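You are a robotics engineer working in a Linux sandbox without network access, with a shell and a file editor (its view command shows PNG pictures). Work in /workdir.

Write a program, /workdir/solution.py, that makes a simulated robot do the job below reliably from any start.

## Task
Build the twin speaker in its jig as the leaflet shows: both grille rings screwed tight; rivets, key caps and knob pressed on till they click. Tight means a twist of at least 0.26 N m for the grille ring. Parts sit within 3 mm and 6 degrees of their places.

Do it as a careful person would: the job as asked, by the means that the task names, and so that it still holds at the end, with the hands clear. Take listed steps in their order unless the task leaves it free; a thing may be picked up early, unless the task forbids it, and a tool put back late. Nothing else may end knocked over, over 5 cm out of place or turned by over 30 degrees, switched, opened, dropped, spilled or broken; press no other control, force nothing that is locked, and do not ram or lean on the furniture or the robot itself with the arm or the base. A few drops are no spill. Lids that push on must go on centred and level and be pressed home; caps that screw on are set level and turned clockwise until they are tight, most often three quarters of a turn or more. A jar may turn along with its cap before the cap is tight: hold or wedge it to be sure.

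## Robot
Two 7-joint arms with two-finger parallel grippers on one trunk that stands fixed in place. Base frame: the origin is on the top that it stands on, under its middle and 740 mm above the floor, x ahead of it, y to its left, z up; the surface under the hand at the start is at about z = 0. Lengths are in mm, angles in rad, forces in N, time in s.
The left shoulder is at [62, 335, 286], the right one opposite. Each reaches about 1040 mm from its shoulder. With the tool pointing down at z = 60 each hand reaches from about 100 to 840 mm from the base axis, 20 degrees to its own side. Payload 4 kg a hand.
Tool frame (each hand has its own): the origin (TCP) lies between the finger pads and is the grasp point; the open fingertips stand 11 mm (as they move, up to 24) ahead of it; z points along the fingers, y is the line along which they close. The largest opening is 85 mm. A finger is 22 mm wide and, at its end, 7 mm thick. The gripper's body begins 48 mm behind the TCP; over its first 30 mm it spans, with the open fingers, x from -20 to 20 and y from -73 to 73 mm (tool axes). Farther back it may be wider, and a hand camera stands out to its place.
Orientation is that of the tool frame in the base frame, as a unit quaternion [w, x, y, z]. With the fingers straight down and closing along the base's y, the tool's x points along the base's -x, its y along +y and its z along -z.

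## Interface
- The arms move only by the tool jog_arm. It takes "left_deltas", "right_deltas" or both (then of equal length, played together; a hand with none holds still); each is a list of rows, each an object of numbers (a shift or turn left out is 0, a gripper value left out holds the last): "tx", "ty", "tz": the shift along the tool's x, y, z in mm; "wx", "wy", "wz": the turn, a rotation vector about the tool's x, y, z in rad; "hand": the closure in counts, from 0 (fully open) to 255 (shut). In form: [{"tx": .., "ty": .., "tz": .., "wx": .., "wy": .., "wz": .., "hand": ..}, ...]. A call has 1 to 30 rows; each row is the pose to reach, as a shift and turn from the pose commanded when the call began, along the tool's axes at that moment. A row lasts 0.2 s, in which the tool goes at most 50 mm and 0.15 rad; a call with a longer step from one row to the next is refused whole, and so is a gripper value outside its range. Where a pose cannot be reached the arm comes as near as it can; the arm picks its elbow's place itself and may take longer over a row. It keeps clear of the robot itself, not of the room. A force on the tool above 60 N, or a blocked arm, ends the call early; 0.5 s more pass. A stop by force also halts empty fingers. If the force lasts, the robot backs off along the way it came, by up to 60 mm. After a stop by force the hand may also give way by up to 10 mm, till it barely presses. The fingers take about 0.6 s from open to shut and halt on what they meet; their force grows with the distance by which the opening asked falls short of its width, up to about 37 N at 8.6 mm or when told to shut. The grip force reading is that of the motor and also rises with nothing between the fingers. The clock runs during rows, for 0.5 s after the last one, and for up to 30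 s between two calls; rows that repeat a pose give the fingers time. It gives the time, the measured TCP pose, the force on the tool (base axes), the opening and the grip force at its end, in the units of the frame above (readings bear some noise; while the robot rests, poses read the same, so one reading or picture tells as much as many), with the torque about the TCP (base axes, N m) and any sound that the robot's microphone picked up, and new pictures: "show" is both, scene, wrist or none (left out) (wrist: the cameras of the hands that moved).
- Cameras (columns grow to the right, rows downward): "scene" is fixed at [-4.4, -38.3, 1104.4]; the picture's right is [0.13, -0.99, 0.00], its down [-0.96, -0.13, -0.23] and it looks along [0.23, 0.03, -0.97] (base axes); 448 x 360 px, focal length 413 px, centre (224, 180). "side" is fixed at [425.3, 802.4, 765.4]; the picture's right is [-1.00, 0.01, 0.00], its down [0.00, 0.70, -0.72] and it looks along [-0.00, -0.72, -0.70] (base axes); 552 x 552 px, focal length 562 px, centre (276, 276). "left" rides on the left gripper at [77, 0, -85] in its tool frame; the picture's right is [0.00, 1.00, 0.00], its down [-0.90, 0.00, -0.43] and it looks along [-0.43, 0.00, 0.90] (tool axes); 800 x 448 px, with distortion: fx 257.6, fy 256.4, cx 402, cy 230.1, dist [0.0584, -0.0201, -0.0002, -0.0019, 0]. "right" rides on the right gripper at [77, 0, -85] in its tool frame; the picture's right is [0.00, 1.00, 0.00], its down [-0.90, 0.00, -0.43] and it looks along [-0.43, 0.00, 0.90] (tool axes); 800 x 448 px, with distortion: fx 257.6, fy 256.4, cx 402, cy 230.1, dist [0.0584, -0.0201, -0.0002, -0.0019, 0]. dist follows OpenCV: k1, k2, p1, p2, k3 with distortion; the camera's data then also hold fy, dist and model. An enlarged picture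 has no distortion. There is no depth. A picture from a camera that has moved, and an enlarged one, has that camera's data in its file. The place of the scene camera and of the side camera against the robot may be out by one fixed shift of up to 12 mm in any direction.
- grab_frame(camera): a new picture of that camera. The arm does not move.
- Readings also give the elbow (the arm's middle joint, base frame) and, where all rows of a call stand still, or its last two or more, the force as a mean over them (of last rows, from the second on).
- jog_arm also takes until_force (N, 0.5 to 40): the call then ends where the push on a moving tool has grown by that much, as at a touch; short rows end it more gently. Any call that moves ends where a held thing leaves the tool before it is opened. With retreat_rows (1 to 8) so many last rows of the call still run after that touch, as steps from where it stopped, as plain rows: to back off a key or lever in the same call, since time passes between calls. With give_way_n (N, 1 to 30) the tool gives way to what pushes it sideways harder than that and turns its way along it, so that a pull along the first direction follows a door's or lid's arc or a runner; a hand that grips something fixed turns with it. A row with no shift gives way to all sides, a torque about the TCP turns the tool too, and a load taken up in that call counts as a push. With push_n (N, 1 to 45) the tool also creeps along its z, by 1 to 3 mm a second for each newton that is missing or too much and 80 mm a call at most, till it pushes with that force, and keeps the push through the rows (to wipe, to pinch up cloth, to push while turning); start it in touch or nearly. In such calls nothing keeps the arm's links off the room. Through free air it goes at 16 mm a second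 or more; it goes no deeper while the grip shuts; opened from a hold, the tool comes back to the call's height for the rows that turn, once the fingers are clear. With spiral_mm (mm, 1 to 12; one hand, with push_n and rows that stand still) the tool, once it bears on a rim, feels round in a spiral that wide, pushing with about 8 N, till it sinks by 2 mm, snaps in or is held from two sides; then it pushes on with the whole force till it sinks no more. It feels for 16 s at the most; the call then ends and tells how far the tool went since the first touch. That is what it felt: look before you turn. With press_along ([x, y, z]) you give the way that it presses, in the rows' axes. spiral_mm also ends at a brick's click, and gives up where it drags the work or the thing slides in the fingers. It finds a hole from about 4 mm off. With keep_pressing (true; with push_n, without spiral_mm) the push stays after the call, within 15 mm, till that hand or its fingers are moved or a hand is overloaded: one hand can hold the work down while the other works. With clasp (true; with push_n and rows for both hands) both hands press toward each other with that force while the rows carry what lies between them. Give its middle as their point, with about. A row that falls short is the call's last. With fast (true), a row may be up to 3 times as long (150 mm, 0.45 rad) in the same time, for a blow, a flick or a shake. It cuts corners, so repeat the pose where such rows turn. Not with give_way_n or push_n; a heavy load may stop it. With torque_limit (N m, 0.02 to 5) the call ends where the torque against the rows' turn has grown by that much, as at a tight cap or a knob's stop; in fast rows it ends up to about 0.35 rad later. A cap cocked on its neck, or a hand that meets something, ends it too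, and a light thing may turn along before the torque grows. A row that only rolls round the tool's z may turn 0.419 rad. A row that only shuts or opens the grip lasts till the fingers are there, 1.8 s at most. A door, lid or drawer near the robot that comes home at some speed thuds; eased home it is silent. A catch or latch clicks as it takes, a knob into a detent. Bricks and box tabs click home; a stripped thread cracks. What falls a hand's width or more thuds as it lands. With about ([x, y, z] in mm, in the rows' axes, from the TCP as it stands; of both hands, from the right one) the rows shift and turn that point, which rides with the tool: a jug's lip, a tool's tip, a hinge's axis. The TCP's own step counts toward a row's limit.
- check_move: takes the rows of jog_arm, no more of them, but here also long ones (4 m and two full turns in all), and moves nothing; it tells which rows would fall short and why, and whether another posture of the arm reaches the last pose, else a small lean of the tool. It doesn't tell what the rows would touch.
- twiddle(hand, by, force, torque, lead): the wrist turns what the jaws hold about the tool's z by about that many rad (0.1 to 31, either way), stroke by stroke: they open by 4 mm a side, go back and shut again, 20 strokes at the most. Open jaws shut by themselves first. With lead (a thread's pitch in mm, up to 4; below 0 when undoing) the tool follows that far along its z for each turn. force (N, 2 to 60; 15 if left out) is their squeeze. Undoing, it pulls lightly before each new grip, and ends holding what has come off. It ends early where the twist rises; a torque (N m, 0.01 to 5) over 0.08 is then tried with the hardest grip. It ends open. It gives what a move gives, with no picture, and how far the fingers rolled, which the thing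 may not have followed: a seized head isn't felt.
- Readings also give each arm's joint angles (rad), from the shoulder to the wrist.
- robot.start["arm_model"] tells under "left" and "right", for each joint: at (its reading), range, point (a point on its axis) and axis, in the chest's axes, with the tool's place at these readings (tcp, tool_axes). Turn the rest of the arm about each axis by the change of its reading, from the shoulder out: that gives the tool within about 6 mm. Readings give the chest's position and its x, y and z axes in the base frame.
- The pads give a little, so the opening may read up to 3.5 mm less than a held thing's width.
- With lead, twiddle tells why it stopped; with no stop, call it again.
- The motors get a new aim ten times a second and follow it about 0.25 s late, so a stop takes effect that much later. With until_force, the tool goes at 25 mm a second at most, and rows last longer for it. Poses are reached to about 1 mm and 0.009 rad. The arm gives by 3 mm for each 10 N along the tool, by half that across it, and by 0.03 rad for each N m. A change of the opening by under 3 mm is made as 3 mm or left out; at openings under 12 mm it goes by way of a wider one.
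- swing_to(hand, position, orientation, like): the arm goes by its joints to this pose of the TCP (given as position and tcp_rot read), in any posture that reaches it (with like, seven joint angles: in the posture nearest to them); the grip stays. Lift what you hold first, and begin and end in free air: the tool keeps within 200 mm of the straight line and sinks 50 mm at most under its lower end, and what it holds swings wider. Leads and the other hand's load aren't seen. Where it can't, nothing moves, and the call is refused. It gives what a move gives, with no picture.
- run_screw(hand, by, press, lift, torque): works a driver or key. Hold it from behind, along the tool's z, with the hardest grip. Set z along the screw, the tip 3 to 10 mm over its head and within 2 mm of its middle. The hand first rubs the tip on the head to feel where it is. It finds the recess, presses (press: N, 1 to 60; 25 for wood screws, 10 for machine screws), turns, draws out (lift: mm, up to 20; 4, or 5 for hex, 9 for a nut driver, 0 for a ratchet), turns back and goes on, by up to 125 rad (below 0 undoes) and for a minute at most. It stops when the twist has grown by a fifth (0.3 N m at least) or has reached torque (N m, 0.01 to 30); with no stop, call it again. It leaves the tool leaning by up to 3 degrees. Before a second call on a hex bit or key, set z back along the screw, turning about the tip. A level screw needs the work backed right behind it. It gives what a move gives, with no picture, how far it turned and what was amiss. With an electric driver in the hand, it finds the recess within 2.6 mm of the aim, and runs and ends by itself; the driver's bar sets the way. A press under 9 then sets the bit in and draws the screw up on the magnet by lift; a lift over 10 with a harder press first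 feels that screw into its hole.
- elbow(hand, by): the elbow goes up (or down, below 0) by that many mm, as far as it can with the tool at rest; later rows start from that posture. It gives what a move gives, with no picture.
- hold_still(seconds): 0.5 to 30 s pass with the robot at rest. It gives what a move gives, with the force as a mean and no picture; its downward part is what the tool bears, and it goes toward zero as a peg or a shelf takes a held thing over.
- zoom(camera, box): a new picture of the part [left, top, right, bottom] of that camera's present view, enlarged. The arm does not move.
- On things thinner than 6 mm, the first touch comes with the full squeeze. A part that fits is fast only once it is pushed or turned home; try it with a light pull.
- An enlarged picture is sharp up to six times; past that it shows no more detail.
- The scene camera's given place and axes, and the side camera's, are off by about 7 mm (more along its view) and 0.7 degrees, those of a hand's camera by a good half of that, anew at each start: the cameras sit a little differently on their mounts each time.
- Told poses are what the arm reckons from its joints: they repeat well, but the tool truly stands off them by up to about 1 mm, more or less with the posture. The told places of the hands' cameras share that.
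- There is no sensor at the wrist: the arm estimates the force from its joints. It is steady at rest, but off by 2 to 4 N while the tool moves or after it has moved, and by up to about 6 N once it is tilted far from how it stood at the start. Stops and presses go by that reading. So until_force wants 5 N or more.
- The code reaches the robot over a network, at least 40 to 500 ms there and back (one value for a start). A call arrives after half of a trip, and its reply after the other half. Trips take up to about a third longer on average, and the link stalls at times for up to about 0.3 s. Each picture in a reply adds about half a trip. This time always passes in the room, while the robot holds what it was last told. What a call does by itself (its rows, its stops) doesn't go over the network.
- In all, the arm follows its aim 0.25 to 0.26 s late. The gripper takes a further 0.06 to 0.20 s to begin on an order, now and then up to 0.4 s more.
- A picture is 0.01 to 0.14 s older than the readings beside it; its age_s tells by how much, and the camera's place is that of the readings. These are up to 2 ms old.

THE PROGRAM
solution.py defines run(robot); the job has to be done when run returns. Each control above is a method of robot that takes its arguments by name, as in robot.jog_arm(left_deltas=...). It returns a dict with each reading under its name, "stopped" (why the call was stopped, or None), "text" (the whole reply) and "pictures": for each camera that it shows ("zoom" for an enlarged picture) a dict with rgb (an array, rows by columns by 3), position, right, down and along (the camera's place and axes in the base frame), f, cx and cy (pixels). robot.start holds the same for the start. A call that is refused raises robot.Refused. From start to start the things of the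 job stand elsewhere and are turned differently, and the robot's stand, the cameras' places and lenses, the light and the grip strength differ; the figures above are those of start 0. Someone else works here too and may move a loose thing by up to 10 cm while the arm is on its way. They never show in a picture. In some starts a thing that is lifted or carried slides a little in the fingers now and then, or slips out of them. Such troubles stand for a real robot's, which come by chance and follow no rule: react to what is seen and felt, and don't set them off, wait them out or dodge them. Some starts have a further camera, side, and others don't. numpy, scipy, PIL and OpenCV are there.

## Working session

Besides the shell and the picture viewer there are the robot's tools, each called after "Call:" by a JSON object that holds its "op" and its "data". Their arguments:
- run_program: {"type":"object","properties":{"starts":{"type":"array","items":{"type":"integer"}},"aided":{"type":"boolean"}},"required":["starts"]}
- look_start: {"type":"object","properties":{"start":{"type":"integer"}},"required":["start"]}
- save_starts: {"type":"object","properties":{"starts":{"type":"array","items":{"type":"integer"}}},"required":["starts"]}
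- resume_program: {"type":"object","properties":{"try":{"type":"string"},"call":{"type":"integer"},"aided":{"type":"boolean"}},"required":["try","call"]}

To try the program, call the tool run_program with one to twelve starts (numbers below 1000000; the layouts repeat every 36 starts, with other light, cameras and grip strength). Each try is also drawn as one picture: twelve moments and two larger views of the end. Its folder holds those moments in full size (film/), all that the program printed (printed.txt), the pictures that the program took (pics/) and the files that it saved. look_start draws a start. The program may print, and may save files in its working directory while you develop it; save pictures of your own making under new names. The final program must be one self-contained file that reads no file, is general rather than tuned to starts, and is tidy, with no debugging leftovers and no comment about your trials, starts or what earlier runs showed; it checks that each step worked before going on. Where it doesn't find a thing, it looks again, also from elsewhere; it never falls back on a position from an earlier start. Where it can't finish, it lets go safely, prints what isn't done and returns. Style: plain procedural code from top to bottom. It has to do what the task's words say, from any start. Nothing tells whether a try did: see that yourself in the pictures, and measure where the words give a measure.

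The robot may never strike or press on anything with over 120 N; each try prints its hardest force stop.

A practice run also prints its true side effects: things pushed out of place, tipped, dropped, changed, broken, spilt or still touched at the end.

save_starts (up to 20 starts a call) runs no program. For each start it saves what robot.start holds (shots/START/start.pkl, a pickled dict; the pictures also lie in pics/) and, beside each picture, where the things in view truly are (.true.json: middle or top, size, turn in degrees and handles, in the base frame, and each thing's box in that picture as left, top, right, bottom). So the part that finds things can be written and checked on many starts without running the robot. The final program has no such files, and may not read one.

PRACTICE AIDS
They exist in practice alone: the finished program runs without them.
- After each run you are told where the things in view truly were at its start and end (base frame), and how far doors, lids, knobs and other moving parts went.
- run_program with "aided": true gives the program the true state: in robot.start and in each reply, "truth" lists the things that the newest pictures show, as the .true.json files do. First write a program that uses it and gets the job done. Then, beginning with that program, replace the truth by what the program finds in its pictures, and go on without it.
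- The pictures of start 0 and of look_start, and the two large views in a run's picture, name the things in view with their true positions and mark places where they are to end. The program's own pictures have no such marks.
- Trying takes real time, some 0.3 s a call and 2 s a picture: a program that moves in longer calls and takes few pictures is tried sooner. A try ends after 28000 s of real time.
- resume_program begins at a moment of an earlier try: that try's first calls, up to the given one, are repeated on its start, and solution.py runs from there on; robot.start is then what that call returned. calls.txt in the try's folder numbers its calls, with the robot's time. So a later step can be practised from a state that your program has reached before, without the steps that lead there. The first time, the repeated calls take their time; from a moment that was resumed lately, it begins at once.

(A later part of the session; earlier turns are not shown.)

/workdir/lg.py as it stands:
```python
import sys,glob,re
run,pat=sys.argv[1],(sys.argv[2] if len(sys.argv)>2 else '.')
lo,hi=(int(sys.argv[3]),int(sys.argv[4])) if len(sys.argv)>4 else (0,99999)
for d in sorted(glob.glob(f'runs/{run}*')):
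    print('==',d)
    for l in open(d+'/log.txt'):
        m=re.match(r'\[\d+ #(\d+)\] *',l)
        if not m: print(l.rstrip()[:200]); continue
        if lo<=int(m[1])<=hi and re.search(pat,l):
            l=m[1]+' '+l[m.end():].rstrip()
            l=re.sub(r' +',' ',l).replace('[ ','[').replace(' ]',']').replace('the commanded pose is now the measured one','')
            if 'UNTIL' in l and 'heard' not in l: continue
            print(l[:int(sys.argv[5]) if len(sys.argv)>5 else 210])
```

```bash
cd /workdir && python3 lg.py 031 'INJECT|LOST|find again|no grasp|no way to|END|None|checkpoint' 0 9999 110 | grep -v checkpoint | awk '/==/{n=0} {n++; if(n<45) print}'
```

```text
== runs/031_start1
73 INJECT DROP felt pad 0.15 [350.8 294.63 85.66]
73 find again felt pad [350.8 294.63 25.] 130
207 INJECT DROP front panel 0.75 [367.63 139.17 94.37]
207 find again front panel [367.63 139.17 25.] 130
264 INJECT DROP push rivet 0.6 [363.61 166.07 102.77]
264 find again push rivet [363.61 166.07 25.] 130
413 INJECT DROP push rivet 0.4 [372.19 69.79 110.59]
413 find again push rivet [372.19 69.79 25.] 130
471 find again speaker driver [420.58 -124.75 25.] 130
496 INJECT DROP speaker driver 0.6 [369.22 18.27 109.73]
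496 find again speaker driver [369.22 18.27 25.] 130
645 INJECT DROP white key cap 0.9 [334.85 39.11 113.02]
645 find again white key cap [334.85 39.11 25.] 130
722 INJECT DROP knob 0.15 [509.97 -165.4 56.86]
722 find again knob [509.97 -165.4 25.] 130
758 END []
== runs/031_start2
123 LOST battery pack
123 find again battery pack [169.53 267.59 25.] 130
180 LOST battery pack
180 find again battery pack [349.99 -335.49 25.] 130
206 INJECT DROP battery pack 0.9 [328.82 28.85 96.99]
206 find again battery pack [328.82 28.85 25.] 130
236 find again battery pack [350. -335.45 25.] 130
282 INJECT DROP amplifier board 0.9 [327.49 101.49 92.82]
282 find again amplifier board [327.49 101.49 25.] 130
312 find again amplifier board [275. 339.65 25.] 130
574 INJECT DROP speaker driver 0.75 [399.31 -39.82 98.28]
574 find again speaker driver [399.31 -39.82 25.] 130
619 INJECT DROP grille ring 0.15 [232.26 -113.71 93.63]
619 find again grille ring [232.26 -113.71 25.] 130
670 INJECT DROP grille ring 0.75 [317.17 -59.1 98.68]
670 find again grille ring [317.17 -59.1 25.] 130
733 INJECT DROP red key cap 0.9 [317. 95.57 99.69]
733 find again red key cap [317. 95.57 25.] 130
756 no grasp [-1.92 -0.27 1.19]
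757 find again red key cap [288.08 125.8 25.] 130
771 PLAN red key cap None
814 find again red key cap [310.27 3.84 25.] 125
835 PLAN red key cap None
879 find again red key cap [310.27 3.84 25.] 125
900 find again red key cap [310.27 173.84 25.] 125
921 PLAN red key cap None
922 END ['red key cap', 'white key cap', 'yellow key cap', 'knob']
== runs/031_start3
71 INJECT DROP felt pad 0.75 [300.3 82.22 85.22]
71 find again felt pad [300.3 82.22 25.] 130
102 find again felt pad [400. 189.78 25.] 130
191 INJECT DROP felt pad 0.15 [389.8 161.93 73.21]
191 find again felt pad [389.8 161.93 25.] 130
296 INJECT DROP front panel 0.9 [286.51 12.61 100.19]
296 find again front panel [286.51 12.61 25.] 130
325 find again front panel [375. 389.8 25.] 130
416 find again push rivet [400. 65. 25.] 130
457 INJECT DROP push rivet 0.6 [255.14 79.36 105.11]
457 find again push rivet [255.14 79.36 25.] 130
488 find again push rivet [127.86 308.78 25.] 30
586 INJECT DROP push rivet 0.9 [229.94 -118.68 99.22]
586 find again push rivet [229.94 -118.68 25.] 130
640 PLAN push rivet None
640 find again push rivet [198.04 -248.26 25.] 130
667 find again push rivet [127.28 309.7 25.] 30
689 PLAN push rivet None
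706 find again push rivet [127.72 309.18 25.] 30
729 PLAN push rivet None
730 END ['push rivet', 'speaker driver', 'speaker driver', 'grille ring', 'grille ring', 'red key cap', 'white
== runs/031_start4
178 find again push rivet [393.58 -36.8 25.] 30
317 find again push rivet [231.08 50.06 25.] 130
349 find again push rivet [450. 115.82 25.] 130
449 INJECT DROP grille ring 0.6 [356.2 -0.16 110.09]
449 find again grille ring [356.2 -0.16 25.] 130
562 INJECT DROP red key cap 0.4 [398.37 69.9 80.13]
562 find again red key cap [398.37 69.9 25.] 130
632 INJECT DROP yellow key cap 0.15 [191.3 74.73 68.09]
632 find again yellow key cap [191.3 74.73 25.] 130
691 END []
== runs/031_start5
72 INJECT DROP felt pad 0.6 [397.41 173.18 85.75]
72 find again felt pad [397.41 173.18 25.] 130
131 LOST battery pack
131 find again battery pack [330.38 345.81 25.] 130
173 INJECT DROP battery pack 0.9 [338.84 127.84 99.09]
173 find again battery pack [338.84 127.84 25.] 130
204 find again battery pack [225. -185.39 25.] 130
250 INJECT DROP amplifier board 0.6 [363.73 129.62 93.53]
250 find again amplifier board [363.73 129.62 25.] 130
307 find again push rivet [494.74 98.06 25.] 130
349 LOST push rivet
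349 find again push rivet [415.82 193.37 25.] 130
373 LOST push rivet
373 find again push rivet [378.19 255.24 25.] 130
401 no grasp [0.48 0.6 1.04]
402 find again push rivet [372.53 248.95 25.] 130
436 find again push rivet [450. 164.76 25.] 130
511 INJECT DROP push rivet 0.4 [341.2 146.49 111.59]
511 find again push rivet [341.2 146.49 25.] 130
582 find again push rivet [309.37 174.19 25.] 125
603 find again push rivet [309.37 4.19 25.] 125
641 LOST push rivet
641 find again push rivet [403.11 218.24 25.] 130
719 INJECT DROP push rivet 0.75 [308.16 32.98 112.13]
719 find again push rivet [308.16 32.98 25.] 130
776 find again push rivet [309.84 4.74 25.] 125
804 find again push rivet [309.84 174.74 25.] 125
826 find again push rivet [139.84 4.74 25.] 125
848 find again push rivet [479.84 4.74 25.] 125
893 find again push rivet [139.84 174.74 25.] 125
903 find again push rivet [479.84 174.74 25.] 125
950 PLAN push rivet None
994 find again push rivet [54.72 -5.05 25.] 30
1000 find again push rivet [309.84 4.74 25.] 125
1028 find again push rivet [309.84 174.74 25.] 125
1049 find again push rivet [139.84 4.74 25.] 125
1071 find again push rivet [139.84 174.74 25.] 125
1081 find again push rivet [479.84 4.74 25.] 125
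1126 find again push rivet [479.84 174.74 25.] 125
1162 find again push rivet [309.84 -165.26 25.] 125
1185 find again push rivet [309.84 344.74 25.] 125
1202 no grasp [-0.23 -0.02 0.1]
1203 find again push rivet [592.74 58.76 25.] 130
== runs/031_start6
85 find again felt pad [217.79 426.5 25.] 130
134 INJECT DROP felt pad 0.75 [355.99 -43.27 85.57]
134 find again felt pad [355.99 -43.27 25.] 130
198 INJECT DROP battery pack 0.9 [334.69 53.56 87.51]
198 find again battery pack [334.69 53.56 25.] 130
229 find again battery pack [400. -210.27 25.] 130
274 INJECT DROP amplifier board 0.15 [472.03 185.58 93.31]
274 find again amplifier board [472.03 185.58 25.] 130
325 find again push rivet [225.48 163.05 25.] 30
442 INJECT DROP push rivet 0.4 [342.85 21.38 113.77]
442 find again push rivet [342.85 21.38 25.] 130
475 find again push rivet [565.63 226.11 25.] 30
508 no grasp [1.14 -0.02 2.09]
509 find again push rivet [563.74 232.04 25.] 130
537 no grasp [0.65 -0.02 -0.57]
538 find again push rivet [559.59 219.11 25.] 130
600 find again push rivet [560.58 214.55 25.] 30
634 find again push rivet [481.12 173.75 25.] 125
680 find again push rivet [311.12 173.75 25.] 125
695 find again push rivet [311.12 3.75 25.] 125
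716 find again push rivet [481.12 3.75 25.] 125
755 find again push rivet [651.12 173.75 25.] 125
798 find again push rivet [481.12 343.75 25.] 125
806 find again push rivet [311.12 343.75 25.] 125
813 find again push rivet [651.12 343.75 25.] 125
825 find again push rivet [651.12 3.75 25.] 125
855 find again push rivet [141.12 173.75 25.] 125
881 no grasp [0.61 0.45 0.48]
882 find again push rivet [559.77 219.31 25.] 130
983 INJECT DROP speaker driver 0.15 [318.8 -142.73 87.75]
983 find again speaker driver [318.8 -142.73 25.] 130
1045 INJECT DROP speaker driver 0.6 [291.62 -65.51 94.9]
1045 find again speaker driver [291.62 -65.51 25.] 130
1096 find again grille ring [245.63 -84.73 25.] 130
1161 INJECT DROP grille ring 0.9 [336.74 54.54 102.57]
1161 find again grille ring [336.74 54.54 25.] 130
1299 END []
```

```bash
cd /workdir && python3 lg.py 031_start2 '.' 733 775 230; ls runs/031_start2 | grep -E '^(f13|take13).*png'; cat sh.py
```

```text
== runs/031_start2
733 INJECT DROP red key cap 0.9 [317. 95.57 99.69]
733 find again red key cap [317. 95.57 25.] 130
740 strays [([289.0, 126.0, 59.0], 0.3, 0.82), ([289.0, 110.0, 56.0], 1.88, 0.43), ([297.0, 120.0, 78.0], 0.3, 0.4)]
747 strays [([288.0, 127.0, 60.0], 0.01, 0.81), ([289.0, 129.0, 66.0], 0.66, 0.44), ([288.0, 124.0, 53.0], 1.36, 0.32), ([288.0, 127.0, 60.0], 0.02, 0.81)]
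747 PLAN red key cap ('left', 50.8, array([0.36, 0.62, -0.7]), 25.3, ['spot'])
751 look1 red key cap 0.89 [-0.26 -1.04 -0.47] 0.01
753 look2 red key cap 1.0 [0.13 0.26 -0.62] [288.19 125.81 52.97]
755 left [279.0, 109.9, 81.4] F [2.3, -0.5, 4.2] T [-0.32, 0.34, 0.22] w 0.0 11.7
756 no grasp [-1.92 -0.27 1.19]
757 find again red key cap [288.08 125.8 25.] 130
764 strays [([291.0, 129.0, 59.0], 0.01, 0.67), ([292.0, 111.0, 57.0], 1.76, 0.4), ([296.0, 110.0, 66.0], 1.89, 0.42)]
771 strays [([291.0, 129.0, 60.0], 0.03, 0.79), ([292.0, 131.0, 66.0], 0.67, 0.51), ([292.0, 125.0, 52.0], 1.15, 0.21), ([291.0, 129.0, 60.0], 0.03, 0.79)]
771 PLAN red key cap None
f13_0.png
f13_0_10.png
f13_0_11.png
f13_0_12.png
f13_0_13.png
f13_0_2.png
f13_0_3.png
f13_0_4.png
f13_0_5.png
f13_0_6.png
f13_0_7.png
f13_0_8.png
f13_0_9.png
f13_1.png
f13_1_10.png
f13_1_11.png
f13_1_12.png
f13_1_13.png
f13_1_2.png
f13_1_3.png
f13_1_4.png
f13_1_5.png
f13_1_6.png
f13_1_7.png
f13_1_8.png
f13_1_9.png
f13_2.png
f13_2_10.png
f13_2_11.png
f13_2_12.png
f13_2_13.png
f13_2_2.png
f13_2_3.png
f13_2_4.png
f13_2_5.png
f13_2_6.png
f13_2_7.png
f13_2_8.png
f13_2_9.png
take13a.png
take13a_2.png
take13b.png
take13b_2.png
import sys
from dev2 import *
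def setup(v):
    cell.clear(); cell.update(v['state']); cell['reading']=v['reading']; cell['room']=make_room(); cell.setdefault('in vain',[]); cell.setdefault('doubtful',[]); cell.setdefault('failed',[])
def show(run,names,cols=2,scale=1,over=True,gain=1.0):
    ims=[]
    for n in names:
        v=load(f'runs/{run}/{n}.pkl'); setup(v)
        items=[]
        if over:
            for h in HANDS:
                if cell['held'][h]: items.append((SHAPES[cell['held'][h]['kind']],tool(h)@cell['held'][h]['grip']))
            if over==2: items+=pieces_of([cell['housing']]+cell['built']+[t for t in cell['loose'] if in_picture(v,project(v,middle_of(t)))])
        im=draw(v,items,gain); cv2.putText(im,n,(5,20),0,0.7,(255,255,0),2); ims.append(im)
    montage(ims,cols,scale=scale)
if __name__=='__main__':
    import glob,os
    run=os.path.basename(glob.glob(f'runs/{sys.argv[1]}*')[0])
    show(run,sys.argv[5:],int(sys.argv[2]),1 if int(sys.argv[2])<3 else 0.66,int(sys.argv[3]),float(sys.argv[4]))
```

```bash
cd /workdir && python3 lg.py 031_start6 'PLAN|strays|look|grasp|find again|INJECT|  ' 442 600 200 | grep -v REFUSED | head -50
```

```text
== runs/031_start6
442 INJECT DROP push rivet 0.4 [342.85 21.38 113.77]
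442 find again push rivet [342.85 21.38 25.] 130
450 strays [([371.0, 16.0, 5.0], 1.06, 0.39), ([334.0, 72.0, 48.0], 1.72, 0.0), ([371.0, 125.0, 4.0], 1.08, 0.34), ([326.0, 20.0, 63.0], 0.51, 0.44), ([371.0, 38.0, 4.0], 1.07, 0.35), ([364.0, 132.0, 
457 strays [([318.0, 24.0, 60.0], 1.48, 0.3), ([321.0, 18.0, 52.0], 0.47, 0.43), ([318.0, 20.0, 67.0], 1.12, 0.29), ([325.0, 20.0, 62.0], 0.35, 0.28)]
475 find again push rivet [565.63 226.11 25.] 30
486 strays [([564.0, 232.0, 8.0], 1.59, 0.85), ([564.0, 232.0, 8.0], 1.59, 0.85), ([564.0, 232.0, 8.0], 1.59, 0.85), ([573.0, 227.0, 3.0], 1.22, 0.39)]
499 strays [([564.0, 232.0, 8.0], 1.62, 0.83), ([563.0, 232.0, 8.0], 1.62, 0.87), ([570.0, 230.0, 5.0], 1.03, 0.44), ([563.0, 232.0, 8.0], 1.64, 0.87)]
499 PLAN push rivet ('left', 22.8, array([0.95, 0. , 0.32]), 18, ['hand_over'])
503 look1 push rivet 0.9 [0.32 0.06 -0.73] 0.03
505 look2 push rivet 0.95 [0.13 0.03 0.] [560.29 243. 8.14]
507 left [558.9, 247.8, 30.4] F [-1.6, -1.2, 2.5] T [0.2, -0.17, -0.03] w 0.0 33.9
508 no grasp [1.14 -0.02 2.09]
509 find again push rivet [563.74 232.04 25.] 130
517 strays [([563.0, 210.0, 4.0], 1.19, 0.63), ([610.0, 139.0, 65.0], 0.88, 0.41), ([563.0, 210.0, 4.0], 1.19, 0.63), ([612.0, 132.0, 63.0], 1.19, 0.52), ([559.0, 224.0, 13.0], 0.38, 0.54), ([610.0, 1
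528 strays [([564.0, 209.0, 6.0], 1.53, 0.53), ([559.0, 220.0, 8.0], 1.61, 0.91), ([564.0, 216.0, 8.0], 0.51, 0.46), ([563.0, 210.0, 5.0], 1.33, 0.52)]
528 PLAN push rivet ('left', 20.3, array([0.95, -0. , 0.32]), 18, ['hand_over'])
532 look1 push rivet 0.94 [0.46 -0.25 -0.47] 0.01
534 look2 push rivet 0.97 [-0.15 -0.2 -0.29] [555.19 229.72 7.21]
536 left [553.5, 234.2, 27.1] F [-1.4, -0.7, 1.6] T [0.18, -0.02, 0.05] w 13.7 41.8
537 no grasp [0.65 -0.02 -0.57]
538 find again push rivet [559.59 219.11 25.] 130
546 strays [([559.0, 219.0, 6.0], 1.6, 0.78), ([611.0, 133.0, 61.0], 0.56, 0.48), ([563.0, 209.0, 4.0], 1.22, 0.61), ([611.0, 133.0, 61.0], 0.56, 0.48), ([566.0, 216.0, 5.0], 1.06, 0.5), ([608.0, 144.
557 strays [([559.0, 220.0, 7.0], 1.59, 0.81), ([563.0, 209.0, 5.0], 1.38, 0.51), ([566.0, 217.0, 7.0], 1.72, 0.4), ([559.0, 220.0, 7.0], 1.59, 0.8)]
569 strays [([564.0, 209.0, 5.0], 1.48, 0.53), ([559.0, 219.0, 7.0], 1.6, 0.78), ([564.0, 216.0, 12.0], 2.52, 0.4), ([563.0, 210.0, 5.0], 1.33, 0.49)]
582 strays [([614.0, 137.0, 68.0], 1.74, 0.36), ([612.0, 141.0, 75.0], 1.72, 0.36), ([609.0, 139.0, 57.0], 0.42, 0.45), ([611.0, 132.0, 61.0], 0.61, 0.3)]
600 find again push rivet [560.58 214.55 25.] 30
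```

```bash
cd /workdir && python3 sh.py 031_start2 2 0 1.0 take13a_2 take13b_2 f13_0_2 f13_1_4 && cp v/a.png v/b.png && ls runs/031_start6 | grep -E '^(take6|take7|f6|f7).*png' | tr '\n' ' '; python3 lg.py 031_start6 'PLAN|strays|look|grasp|find again|checkp' 600 960 170 | cut -c1-170 | head -50
```

```text
f7_0.png f7_0_10.png f7_0_11.png f7_0_12.png f7_0_13.png f7_0_14.png f7_0_15.png f7_0_16.png f7_0_17.png f7_0_18.png f7_0_19.png f7_0_2.png f7_0_20.png f7_0_21.png f7_0_22.png f7_0_23.png f7_0_24.png f7_0_25.png f7_0_26.png f7_0_27.png f7_0_28.png f7_0_29.png f7_0_3.png f7_0_30.png f7_0_31.png f7_0_32.png f7_0_33.png f7_0_34.png f7_0_35.png f7_0_36.png f7_0_37.png f7_0_38.png f7_0_4.png f7_0_5.png f7_0_6.png f7_0_7.png f7_0_8.png f7_0_9.png f7_1.png f7_1_10.png f7_1_11.png f7_1_12.png f7_1_13.png f7_1_14.png f7_1_15.png f7_1_16.png f7_1_17.png f7_1_18.png f7_1_19.png f7_1_2.png f7_1_20.png f7_1_21.png f7_1_22.png f7_1_23.png f7_1_24.png f7_1_25.png f7_1_26.png f7_1_27.png f7_1_28.png f7_1_29.png f7_1_3.png f7_1_30.png f7_1_31.png f7_1_32.png f7_1_33.png f7_1_34.png f7_1_35.png f7_1_36.png f7_1_37.png f7_1_38.png f7_1_4.png f7_1_5.png f7_1_6.png f7_1_7.png f7_1_8.png f7_1_9.png f7_2.png f7_2_10.png f7_2_11.png f7_2_12.png f7_2_13.png f7_2_14.png f7_2_15.png f7_2_16.png f7_2_17.png f7_2_18.png f7_2_19.png f7_2_2.png f7_2_20.png f7_2_21.png f7_2_22.png f7_2_23.png f7_2_24.png f7_2_25.png f7_2_26.png f7_2_27.png f7_2_28.png f7_2_29.png f7_2_3.png f7_2_30.png f7_2_31.png f7_2_32.png f7_2_33.png f7_2_34.png f7_2_35.png f7_2_36.png f7_2_37.png f7_2_38.png f7_2_4.png f7_2_5.png f7_2_6.png f7_2_7.png f7_2_8.png f7_2_9.png take6a.png take6b.png take7a.png take7a_2.png take7a_3.png take7a_4.png take7a_5.png take7b.png take7b_2.png take7b_3.png take7b_4.png take7b_5.png == runs/031_start6
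600 find again push rivet [560.58 214.55 25.] 30
611 strays [([559.0, 219.0, 7.0], 1.6, 0.89), ([564.0, 209.0, 6.0], 1.45, 0.59), ([564.0, 210.0, 9.0], 1.55, 0.46)]
622 strays [([559.0, 219.0, 8.0], 1.6, 0.91), ([563.0, 209.0, 5.0], 1.29, 0.52), ([559.0, 219.0, 8.0], 1.62, 0.93)]
634 strays [([559.0, 219.0, 8.0], 1.59, 0.89), ([559.0, 219.0, 8.0], 1.59, 0.89), ([564.0, 209.0, 9.0], 1.62, 0.46), ([564.0, 209.0, 6.0], 1.51, 0.58)]
634 find again push rivet [481.12 173.75 25.] 125
642 strays [([559.0, 219.0, 7.0], 1.58, 0.8), ([590.0, 114.0, 57.0], 0.14, 0.44), ([560.0, 212.0, 11.0], 2.73, 0.68), ([607.0, 143.0, 68.0], 0.67, 0.42), ([556.0, 211.0, 
654 strays [([598.0, 118.0, 49.0], 1.53, 0.26), ([597.0, 111.0, 67.0], 0.53, 0.35), ([596.0, 110.0, 61.0], 1.15, 0.31), ([592.0, 113.0, 60.0], 0.18, 0.22)]
667 strays [([559.0, 220.0, 8.0], 1.63, 0.9), ([562.0, 210.0, 5.0], 1.2, 0.49), ([556.0, 212.0, 6.0], 1.44, 0.4), ([561.0, 213.0, 9.0], 2.94, 0.4)]
680 strays [([614.0, 142.0, 72.0], 1.55, 0.39), ([615.0, 140.0, 66.0], 1.64, 0.32), ([613.0, 135.0, 70.0], 1.59, 0.42), ([606.0, 145.0, 71.0], 0.51, 0.34)]
680 find again push rivet [311.12 173.75 25.] 125
688 strays [([347.0, 190.0, 64.0], 0.02, 0.43), ([274.0, 189.0, 62.0], 0.17, 0.28), ([349.0, 199.0, 71.0], 0.53, 0.25)]
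695 strays [([347.0, 189.0, 61.0], 0.67, 0.42), ([347.0, 190.0, 66.0], 0.26, 0.45)]
695 find again push rivet [311.12 3.75 25.] 125
702 strays [([362.0, 16.0, 15.0], 1.43, 0.33), ([330.0, 21.0, 55.0], 0.89, 0.41), ([277.0, -88.0, 3.0], 1.22, 0.26), ([328.0, 65.0, 54.0], 1.04, 0.29), ([370.0, 17.0, 5.0
709 strays [([364.0, 12.0, 14.0], 0.41, 0.25), ([367.0, 26.0, 41.0], 1.58, 0.23), ([374.0, 17.0, 7.0], 1.27, 0.25), ([365.0, 16.0, 21.0], 1.13, 0.27), ([368.0, 18.0, 7.0]
716 strays [([325.0, 23.0, 53.0], 0.85, 0.0), ([325.0, 27.0, 59.0], 0.6, 0.27), ([322.0, 18.0, 61.0], 1.14, 0.24), ([328.0, 19.0, 53.0], 0.77, 0.38)]
716 find again push rivet [481.12 3.75 25.] 125
723 strays [([367.0, 14.0, 19.0], 0.55, 0.47), ([584.0, -25.0, 40.0], 1.45, 0.41), ([371.0, 15.0, 5.0], 1.08, 0.31), ([588.0, -43.0, 51.0], 0.53, 0.37), ([380.0, 27.0, 17
730 strays [([359.0, 14.0, 17.0], 1.76, 0.34), ([360.0, 16.0, 22.0], 1.57, 0.25), ([368.0, 10.0, 15.0], 1.52, 0.13), ([368.0, 21.0, 34.0], 1.57, 0.22), ([372.0, 13.0, 18.
742 strays [([587.0, -24.0, 58.0], 1.59, 0.24), ([583.0, -25.0, 35.0], 1.55, 0.27), ([581.0, -31.0, 25.0], 1.07, 0.33), ([583.0, -24.0, 38.0], 1.53, 0.25)]
755 strays [([590.0, -41.0, 51.0], 1.24, 0.26), ([584.0, -47.0, 33.0], 1.11, 0.33), ([582.0, -35.0, 26.0], 0.84, 0.45), ([586.0, -41.0, 34.0], 2.9, 0.46)]
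755 find again push rivet [651.12 173.75 25.] 125
772 strays [([559.0, 219.0, 6.0], 1.6, 0.85), ([611.0, 144.0, 70.0], 1.42, 0.38), ([562.0, 209.0, 2.0], 1.2, 0.33), ([612.0, 141.0, 62.0], 0.54, 0.37), ([606.0, 146.0, 78
785 strays [([613.0, 139.0, 72.0], 1.61, 0.42), ([611.0, 147.0, 61.0], 0.15, 0.38), ([608.0, 149.0, 80.0], 1.2, 0.33), ([606.0, 144.0, 74.0], 0.49, 0.35)]
798 strays [([559.0, 219.0, 8.0], 1.6, 0.9), ([563.0, 210.0, 6.0], 1.32, 0.52), ([566.0, 217.0, 7.0], 1.62, 0.36), ([559.0, 219.0, 8.0], 1.6, 0.9)]
798 find again push rivet [481.12 343.75 25.] 125
806 strays [([588.0, 294.0, 6.0], 1.2, 0.28), ([591.0, 285.0, 13.0], 1.24, 0.35), ([591.0, 285.0, 12.0], 1.19, 0.33), ([589.0, 280.0, 26.0], 1.05, 0.24), ([587.0, 285.0, 
806 find again push rivet [311.12 343.75 25.] 125
813 strays [([259.0, 228.0, 10.0], 1.58, 0.17), ([260.0, 226.0, 15.0], 1.05, 0.17), ([287.0, 230.0, 4.0], 1.42, 0.14), ([301.0, 227.0, 17.0], 1.58, 0.12), ([261.0, 230.0,
813 find again push rivet [651.12 343.75 25.] 125
825 strays [([592.0, 250.0, 19.0], 1.23, 0.25), ([596.0, 234.0, 48.0], 1.55, 0.3), ([592.0, 243.0, 17.0], 0.53, 0.28), ([595.0, 233.0, 39.0], 1.03, 0.3), ([586.0, 269.0, 
825 find again push rivet [651.12 3.75 25.] 125
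842 strays [([576.0, -33.0, 23.0], 1.21, 0.29), ([596.0, -2.0, 54.0], 1.53, 0.4), ([578.0, 1.0, 22.0], 1.21, 0.27), ([591.0, -77.0, 55.0], 1.4, 0.34), ([594.0, -36.0, 56.
855 strays [([593.0, 0.0, 42.0], 1.05, 0.33), ([593.0, 2.0, 43.0], 2.09, 0.35), ([589.0, 1.0, 40.0], 2.14, 0.3), ([598.0, -5.0, 56.0], 1.7, 0.2)]
855 find again push rivet [141.12 173.75 25.] 125
865 strays [([265.0, 195.0, 73.0], 0.51, 0.19), ([266.0, 185.0, 71.0], 1.31, 0.23), ([269.0, 190.0, 58.0], 0.42, 0.48)]
872 strays [([275.0, 189.0, 61.0], 0.67, 0.41), ([277.0, 193.0, 68.0], 2.64, 0.27), ([273.0, 200.0, 49.0], 1.5, 0.26)]
872 PLAN push rivet ('left', 34.8, array([0.95, 0. , 0.32]), 18, ['hand_over'])
876 look1 push rivet 0.92 [0.27 -0.14 -0.98] 0.02
878 look2 push rivet 0.95 [0.49 0.07 -0.48] [555.26 229.88 6.97]
881 no grasp [0.61 0.45 0.48]
882 find again push rivet [559.77 219.31 25.] 130
890 strays [([551.0, 154.0, 7.0], 1.59, 0.87), ([612.0, 144.0, 64.0], 0.17, 0.37), ([552.0, 161.0, 11.0], 2.63, 0.74), ([614.0, 133.0, 61.0], 0.57, 0.44), ([555.0, 158.0,
900 strays [([551.0, 154.0, 8.0], 1.6, 0.95), ([556.0, 163.0, 5.0], 1.13, 0.47), ([550.0, 149.0, 12.0], 2.61, 0.34), ([551.0, 154.0, 8.0], 1.6, 0.95)]
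900 PLAN push rivet ('left', 19.1, array([0.95, -0. , 0.32]), 18, ['hand_over'])
903 look1 push rivet 0.95 [0.01 0.14 -0.84] 0.01
905 look2 push rivet 0.96 [-0.26 0. 0.54] [545.72 143.77 7.93]
932 checkpoint 8
932 PLAN push rivet ('right', 13.3, array([0., -0., 1.]), 18, ['hand_over'])
```

View /workdir/v/b.png

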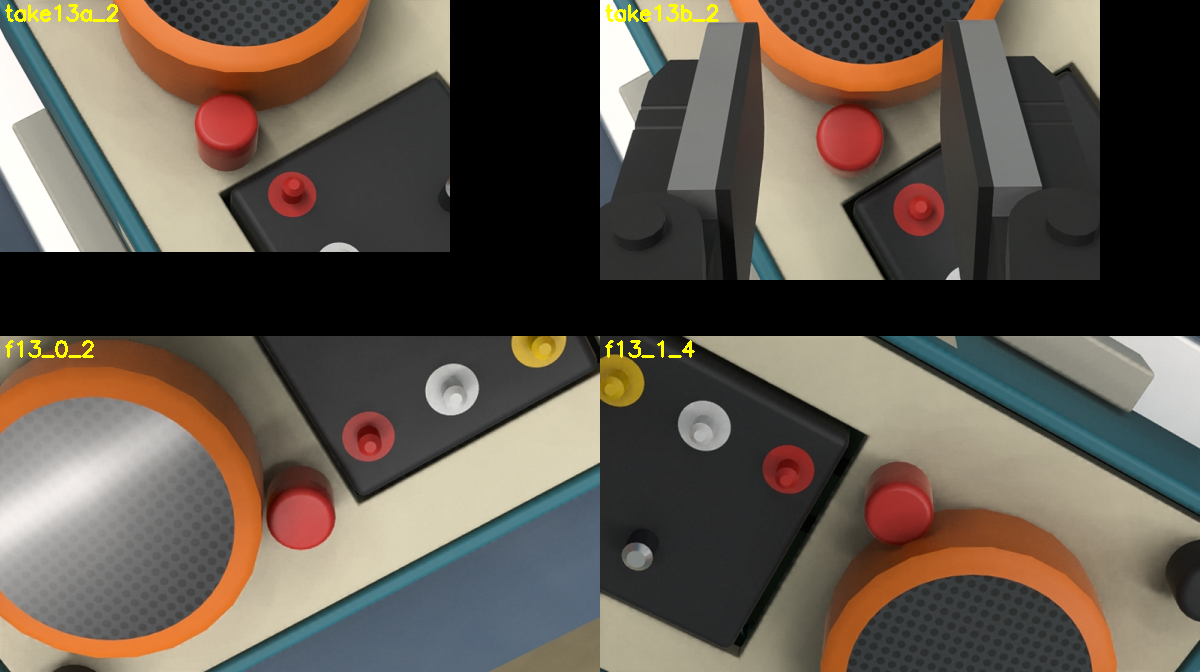

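```bash
cd /workdir && python3 sh.py 031_start6 2 2 1.3 take7a_2 take7b_2 take7a_3 take7b_3 take7a_4 take7b_4 && python3 lg.py 031_start6 '.' 499 508 230;  python3 lg.py 031_start6 '.' 528 537 230; python3 lg.py 031_start6 '.' 872 881 230
```

```text
== runs/031_start6
499 strays [([564.0, 232.0, 8.0], 1.62, 0.83), ([563.0, 232.0, 8.0], 1.62, 0.87), ([570.0, 230.0, 5.0], 1.03, 0.44), ([563.0, 232.0, 8.0], 1.64, 0.87)]
499 PLAN push rivet ('left', 22.8, array([0.95, 0. , 0.32]), 18, ['hand_over'])
503 look1 push rivet 0.9 [0.32 0.06 -0.73] 0.03
505 look2 push rivet 0.95 [0.13 0.03 0.] [560.29 243. 8.14]
507 left [558.9, 247.8, 30.4] F [-1.6, -1.2, 2.5] T [0.2, -0.17, -0.03] w 0.0 33.9
508 no grasp [1.14 -0.02 2.09]
== runs/031_start6
528 strays [([564.0, 209.0, 6.0], 1.53, 0.53), ([559.0, 220.0, 8.0], 1.61, 0.91), ([564.0, 216.0, 8.0], 0.51, 0.46), ([563.0, 210.0, 5.0], 1.33, 0.52)]
528 PLAN push rivet ('left', 20.3, array([0.95, -0. , 0.32]), 18, ['hand_over'])
532 look1 push rivet 0.94 [0.46 -0.25 -0.47] 0.01
534 look2 push rivet 0.97 [-0.15 -0.2 -0.29] [555.19 229.72 7.21]
536 left [553.5, 234.2, 27.1] F [-1.4, -0.7, 1.6] T [0.18, -0.02, 0.05] w 13.7 41.8
537 no grasp [0.65 -0.02 -0.57]
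== runs/031_start6
872 strays [([275.0, 189.0, 61.0], 0.67, 0.41), ([277.0, 193.0, 68.0], 2.64, 0.27), ([273.0, 200.0, 49.0], 1.5, 0.26)]
872 PLAN push rivet ('left', 34.8, array([0.95, 0. , 0.32]), 18, ['hand_over'])
876 look1 push rivet 0.92 [0.27 -0.14 -0.98] 0.02
878 look2 push rivet 0.95 [0.49 0.07 -0.48] [555.26 229.88 6.97]
880 >> jog_arm ['stopped in row 1 (left hand): the held thing left the tool; ']
880 left [552.7, 234.9, 27.8] F [-2.2, -2.3, 1.7] T [0.32, -0.44, 0.07] w 0.0 33.6
881 no grasp [0.61 0.45 0.48]
```

View /workdir/v/a.png

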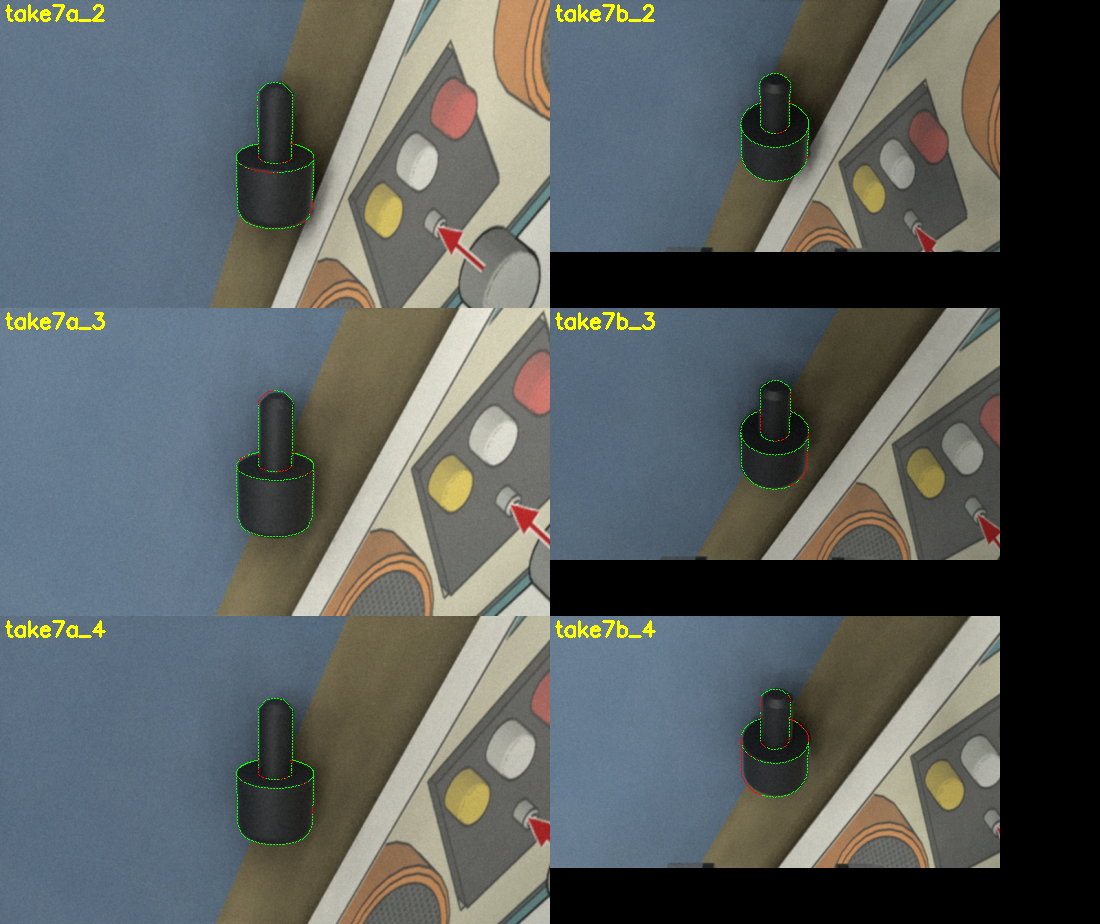

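```bash
cd /workdir && python3 lg.py 030_start28 '.' 205 245 200; python3 lg.py 030_start29 '.' 250 292 200;  python3 lg.py 031_start4 '.' 305 350 200; python3 lg.py 031_start3 '.' 385 417 200
```

```text
== runs/030_start28
205 touch push rivet (0, 0) [0.28 0.13 -5.68] [-1.78 -2.87 3.57]
205 left [346.5, 90.7, 86.6] F [0.7, 0.2, 0.6] T [0.05, 0.03, 0.14] w 13.7 42.0
207 held 0.98 [-0.23 0.19 0.83] [-6.63 -0.78 1.24]
208 locate front panel [0.98 0.98] [0.02 -0.07 0.11] -0.9 [310.47 -10.68 48.1]
208 peg 1.0 [0.04 0.28 0.]
210 touch push rivet (-1.1, 0) [0.21 -0.09 -5.77] [-0.76 5.74 -5.64]
210 left [347.0, 91.6, 86.8] F [-1.4, -0.3, 1.2] T [0.11, -0.24, -0.01] w 13.7 41.2
212 held 0.91 [-0.23 0.21 0.82] [-6.42 -0.95 0.87]
213 locate front panel [0.98 0.99] [0.11 0.12 -0.09] -0.5 [310.58 -10.56 48.01]
213 peg 1.0 [-0.01 0.2 0.]
215 touch push rivet (1.1, 0) [-0.42 0.67 -6.27] [1.88 2.4 -0.92]
215 left [346.0, 90.3, 87.2] F [-0.2, 0.9, 1.6] T [-0.01, -0.12, 0.15] w 13.7 42.2
217 held 0.96 [-0.36 0.2 0.99] [-5.13 1.04 0.18]
218 locate front panel [0.97 0.98] [0.07 -0.44 -0.1] -1.3 [310.65 -10.99 47.92]
218 peg 1.0 [0.01 0.23 0.]
220 touch push rivet (0, 1.1) [0.33 0.32 -5.64] [-3.56 -3.28 -1.33]
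220 left [345.6, 90.3, 86.5] F [0.0, 0.0, -0.8] T [0.15, -0.12, 0.08] w 13.7 41.9
222 held 0.93 [-0.35 0.22 0.96] [-5.37 2.06 -0.27]
223 locate front panel [0.99 0.99] [-0.53 -0.07 0.02] 3.1 [310.12 -11.06 47.93]
223 peg 1.0 [0.09 0.16 0.]
225 touch push rivet (0, -1.1) [0.24 -0.22 -6.92] [4.62 -3.38 -0.26]
225 left [347.5, 89.6, 87.8] F [-0.8, 0.8, 0.5] T [-0.04, 0.01, 0.13] w 13.7 41.8
227 held 0.97 [-0.29 0.21 0.91] [-5.68 -0.96 1.26]
228 locate front panel [0.98 0.98] [0.14 -0.13 0.11] -1.4 [310.26 -11.2 48.04]
228 peg 1.0 [0.07 0.15 0.]
230 touch push rivet (-2.2, 0) [0.16 -0.95 -10.81] [-5.78 3.51 1.45]
230 left [348.0, 91.8, 91.8] F [0.0, 0.3, 1.6] T [-0.01, -0.01, 0.15] w 13.7 42.3
232 held 0.87 [-0.63 0.24 1.33] [-4.7 8.71 -0.17]
233 locate front panel [0.97 0.97] [-0.15 0.35 0.08] -0.9 [310.1 -10.84 48.12]
233 peg 1.0 [0.04 0.17 0.]
235 touch push rivet (2.2, 0) [-0.79 0.05 -10.4] [5.78 -3.92 4.66]
235 left [346.0, 88.7, 91.5] F [0.2, 0.1, -0.1] T [0.04, -0.04, 0.09] w 13.7 41.8
240 held 0.94 [-0.22 0.21 0.88] [-4.8 -3.67 0.12]
242 set down [449.85 64.18 0.02] [-0.22 0.01 0.59]
244 find again push rivet [450. 64.16 25.] 130
== runs/030_start29
250 touch push rivet (0, 0) [0.25 0.52 -1.93] [-0.04 -2.17 0.36]
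250 left [273.9, 89.4, 82.3] F [1.4, -0.2, 1.5] T [0.08, 0.36, 0.02] w 13.6 24.7
251 push 12
251 left [274.3, 89.2, 82.0] F [-0.2, 1.2, 11.7] T [0.18, 0.27, 0.02] w 13.6 24.4
252 >> jog_arm ['heard: snap'] {'heard': 'snap'}
252 push 18
252 left [274.4, 89.7, 81.0] F [-0.9, 3.1, 19.7] T [0.06, 0.5, -0.01] w 13.6 25.1
255 SEAT push rivet 0.94 0.34 [-0.21 0.26 -0.03] [-0.71 0.28 -0.]
255 checkpoint 7
255 PLAN push rivet ('left', 14.3, array([0., 0., 1.]), 18, ['hand_over'])
260 look1 push rivet 0.46 [0.66 -0.66 0.] 0.0
260 find again push rivet [391.35 -106.14 25.] 130
267 strays [([395.0, -107.0, 5.0], 1.06, 0.64), ([320.0, -219.0, 32.0], 1.05, 0.48), ([387.0, -108.0, 14.0], 2.59, 0.44), ([325.0, -223.0, 20.0], 1.04, 0.4), ([397.0, -107.0, 6.0], 1.52, 0.55), ([322.
274 strays [([395.0, -107.0, 5.0], 1.08, 0.56), ([385.0, -105.0, 10.0], 1.89, 0.89), ([388.0, -111.0, 9.0], 1.06, 0.45), ([395.0, -107.0, 5.0], 1.06, 0.56)]
274 PLAN push rivet ('right', 11.0, array([0.92, 0. , 0.38]), 26, ['spot'])
278 look1 push rivet 0.99 [0.04 0.07 -1.62] 0.03
280 look2 push rivet 0.95 [0.06 0.06 0.9] [374.78 -102.02 12.79]
282 right [397.8, -105.5, 29.2] F [-0.3, 0.0, 0.8] T [-0.03, -0.07, 0.15] w 13.6 25.1
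287 held 0.97 [-0.45 0.16 0.03] [-0.46 -0.09 1.06]
289 set down [439.46 67.12 13.36] [-0.04 0.22 -0.05]
291 find again push rivet [450. 64.33 25.] 130
== runs/031_start4
305 locate front panel [0.98 0.98] [0.56 0.36 0.22] -0.5 [310.9 40.82 47.92]
305 peg 1.0 [-0.05 -0.14 0.]
307 touch push rivet (0, 0) [-0.07 -0.03 -1.84] [-1.89 2.29 -2.65]
307 right [274.9, -60.2, 80.9] F [0.0, -1.4, 2.9] T [0.19, 0.02, 0.02] w 13.7 26.2
308 push 12
308 right [275.4, -59.7, 80.6] F [-1.0, -1.5, 12.2] T [0.18, -0.04, -0.04] w 13.7 25.7
309 >> jog_arm ['heard: snap'] {'heard': 'snap'}
309 push 18
309 right [275.3, -59.7, 79.6] F [-2.9, -3.8, 17.1] T [0.12, -0.03, 0.0] w 13.7 25.9
312 SEAT push rivet 0.98 0.31 [0.16 -0.22 -0.11] [0.48 0.34 -0.]
312 checkpoint 8
312 PLAN push rivet ('left', 15.2, array([0., -0., 1.]), 18, ['hand_over'])
317 look1 push rivet 0.45 [-1.56 -0.27 0.] 0.0
317 find again push rivet [231.08 50.06 25.] 130
324 strays [([235.0, 52.0, 10.0], 1.99, 0.81), ([273.0, 141.0, 63.0], 0.13, 0.38), ([226.0, 49.0, 5.0], 1.03, 0.72), ([231.0, 48.0, 14.0], 2.78, 0.57), ([227.0, 55.0, 8.0], 1.62, 0.55), ([279.0, 137.0
331 strays [([226.0, 48.0, 6.0], 1.17, 0.58), ([236.0, 50.0, 16.0], 1.81, 0.43), ([226.0, 48.0, 6.0], 1.17, 0.58), ([242.0, 59.0, 6.0], 1.54, 0.23), ([234.0, 46.0, 7.0], 0.94, 0.45), ([235.0, 52.0, 10
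331 PLAN push rivet ('right', 18.0, array([0.89, 0.24, 0.38]), 26, ['spot'])
336 look1 push rivet 0.92 [0.67 1.12 -0.81] 0.01
338 look2 push rivet 0.89 [-0.1 0.14 0.48] [245.63 58.17 12.92]
340 right [223.0, 52.2, 29.1] F [-0.1, -1.3, 0.6] T [0.34, 0.11, -0.2] w 13.7 25.4
345 held 0.98 [0.66 -0.11 -1.26] [3.9 22.99 -27.65]
347 set down [459.93 120.5 12.98] [-0.64 0.07 0.99]
349 find again push rivet [450. 115.82 25.] 130
== runs/031_start3
390 held 0.91 [0. -0.39 1.13] [1.9 17.71 0.52]
391 locate front panel [0.98 0.98] [0.31 0.23 -0.14] -2.0 [260.04 -10. 48.38]
391 peg 1.0 [0.03 0.19 0.]
393 touch push rivet (0, 0) [-0.08 -0.14 -0.81] [0.31 0.68 0.63]
393 left [296.5, 91.2, 82.0] F [-1.8, 2.1, 1.1] T [-0.24, -0.14, -0.12] w 13.6 34.9
394 push 12
394 left [296.5, 91.0, 81.7] F [-1.8, 3.5, 12.2] T [-0.19, -0.12, -0.13] w 13.6 35.1
395 >> jog_arm ['heard: snap'] {'heard': 'snap'}
395 push 18
395 left [296.8, 91.2, 80.7] F [-3.6, 4.6, 17.6] T [-0.16, -0.03, -0.17] w 13.6 34.6
398 SEAT push rivet 0.94 0.11 [0.01 -0.06 -0.08] [-0.28 -0.79 -0.]
398 checkpoint 6
398 PLAN push rivet ('right', 12.0, array([0., -0., 1.]), 18, ['hand_over'])
403 look1 push rivet 0.98 [-0.75 -0.03 0.] 0.0
405 look2 push rivet 0.94 [-0.13 0.07 0.34] [422.93 116.29 23.34]
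407 right [422.9, 116.3, 36.8] F [1.7, 0.6, 1.1] T [-0.12, 0.31, 0.18] w 6.0 32.4
412 held 1.0 [-0.07 -0.01 0.54] [0.89 -7.64 0.43]
414 set down [399.99 64.98 23.01] [-0.4 -0.2 -0.04]
416 find again push rivet [400. 65. 25.] 130
```

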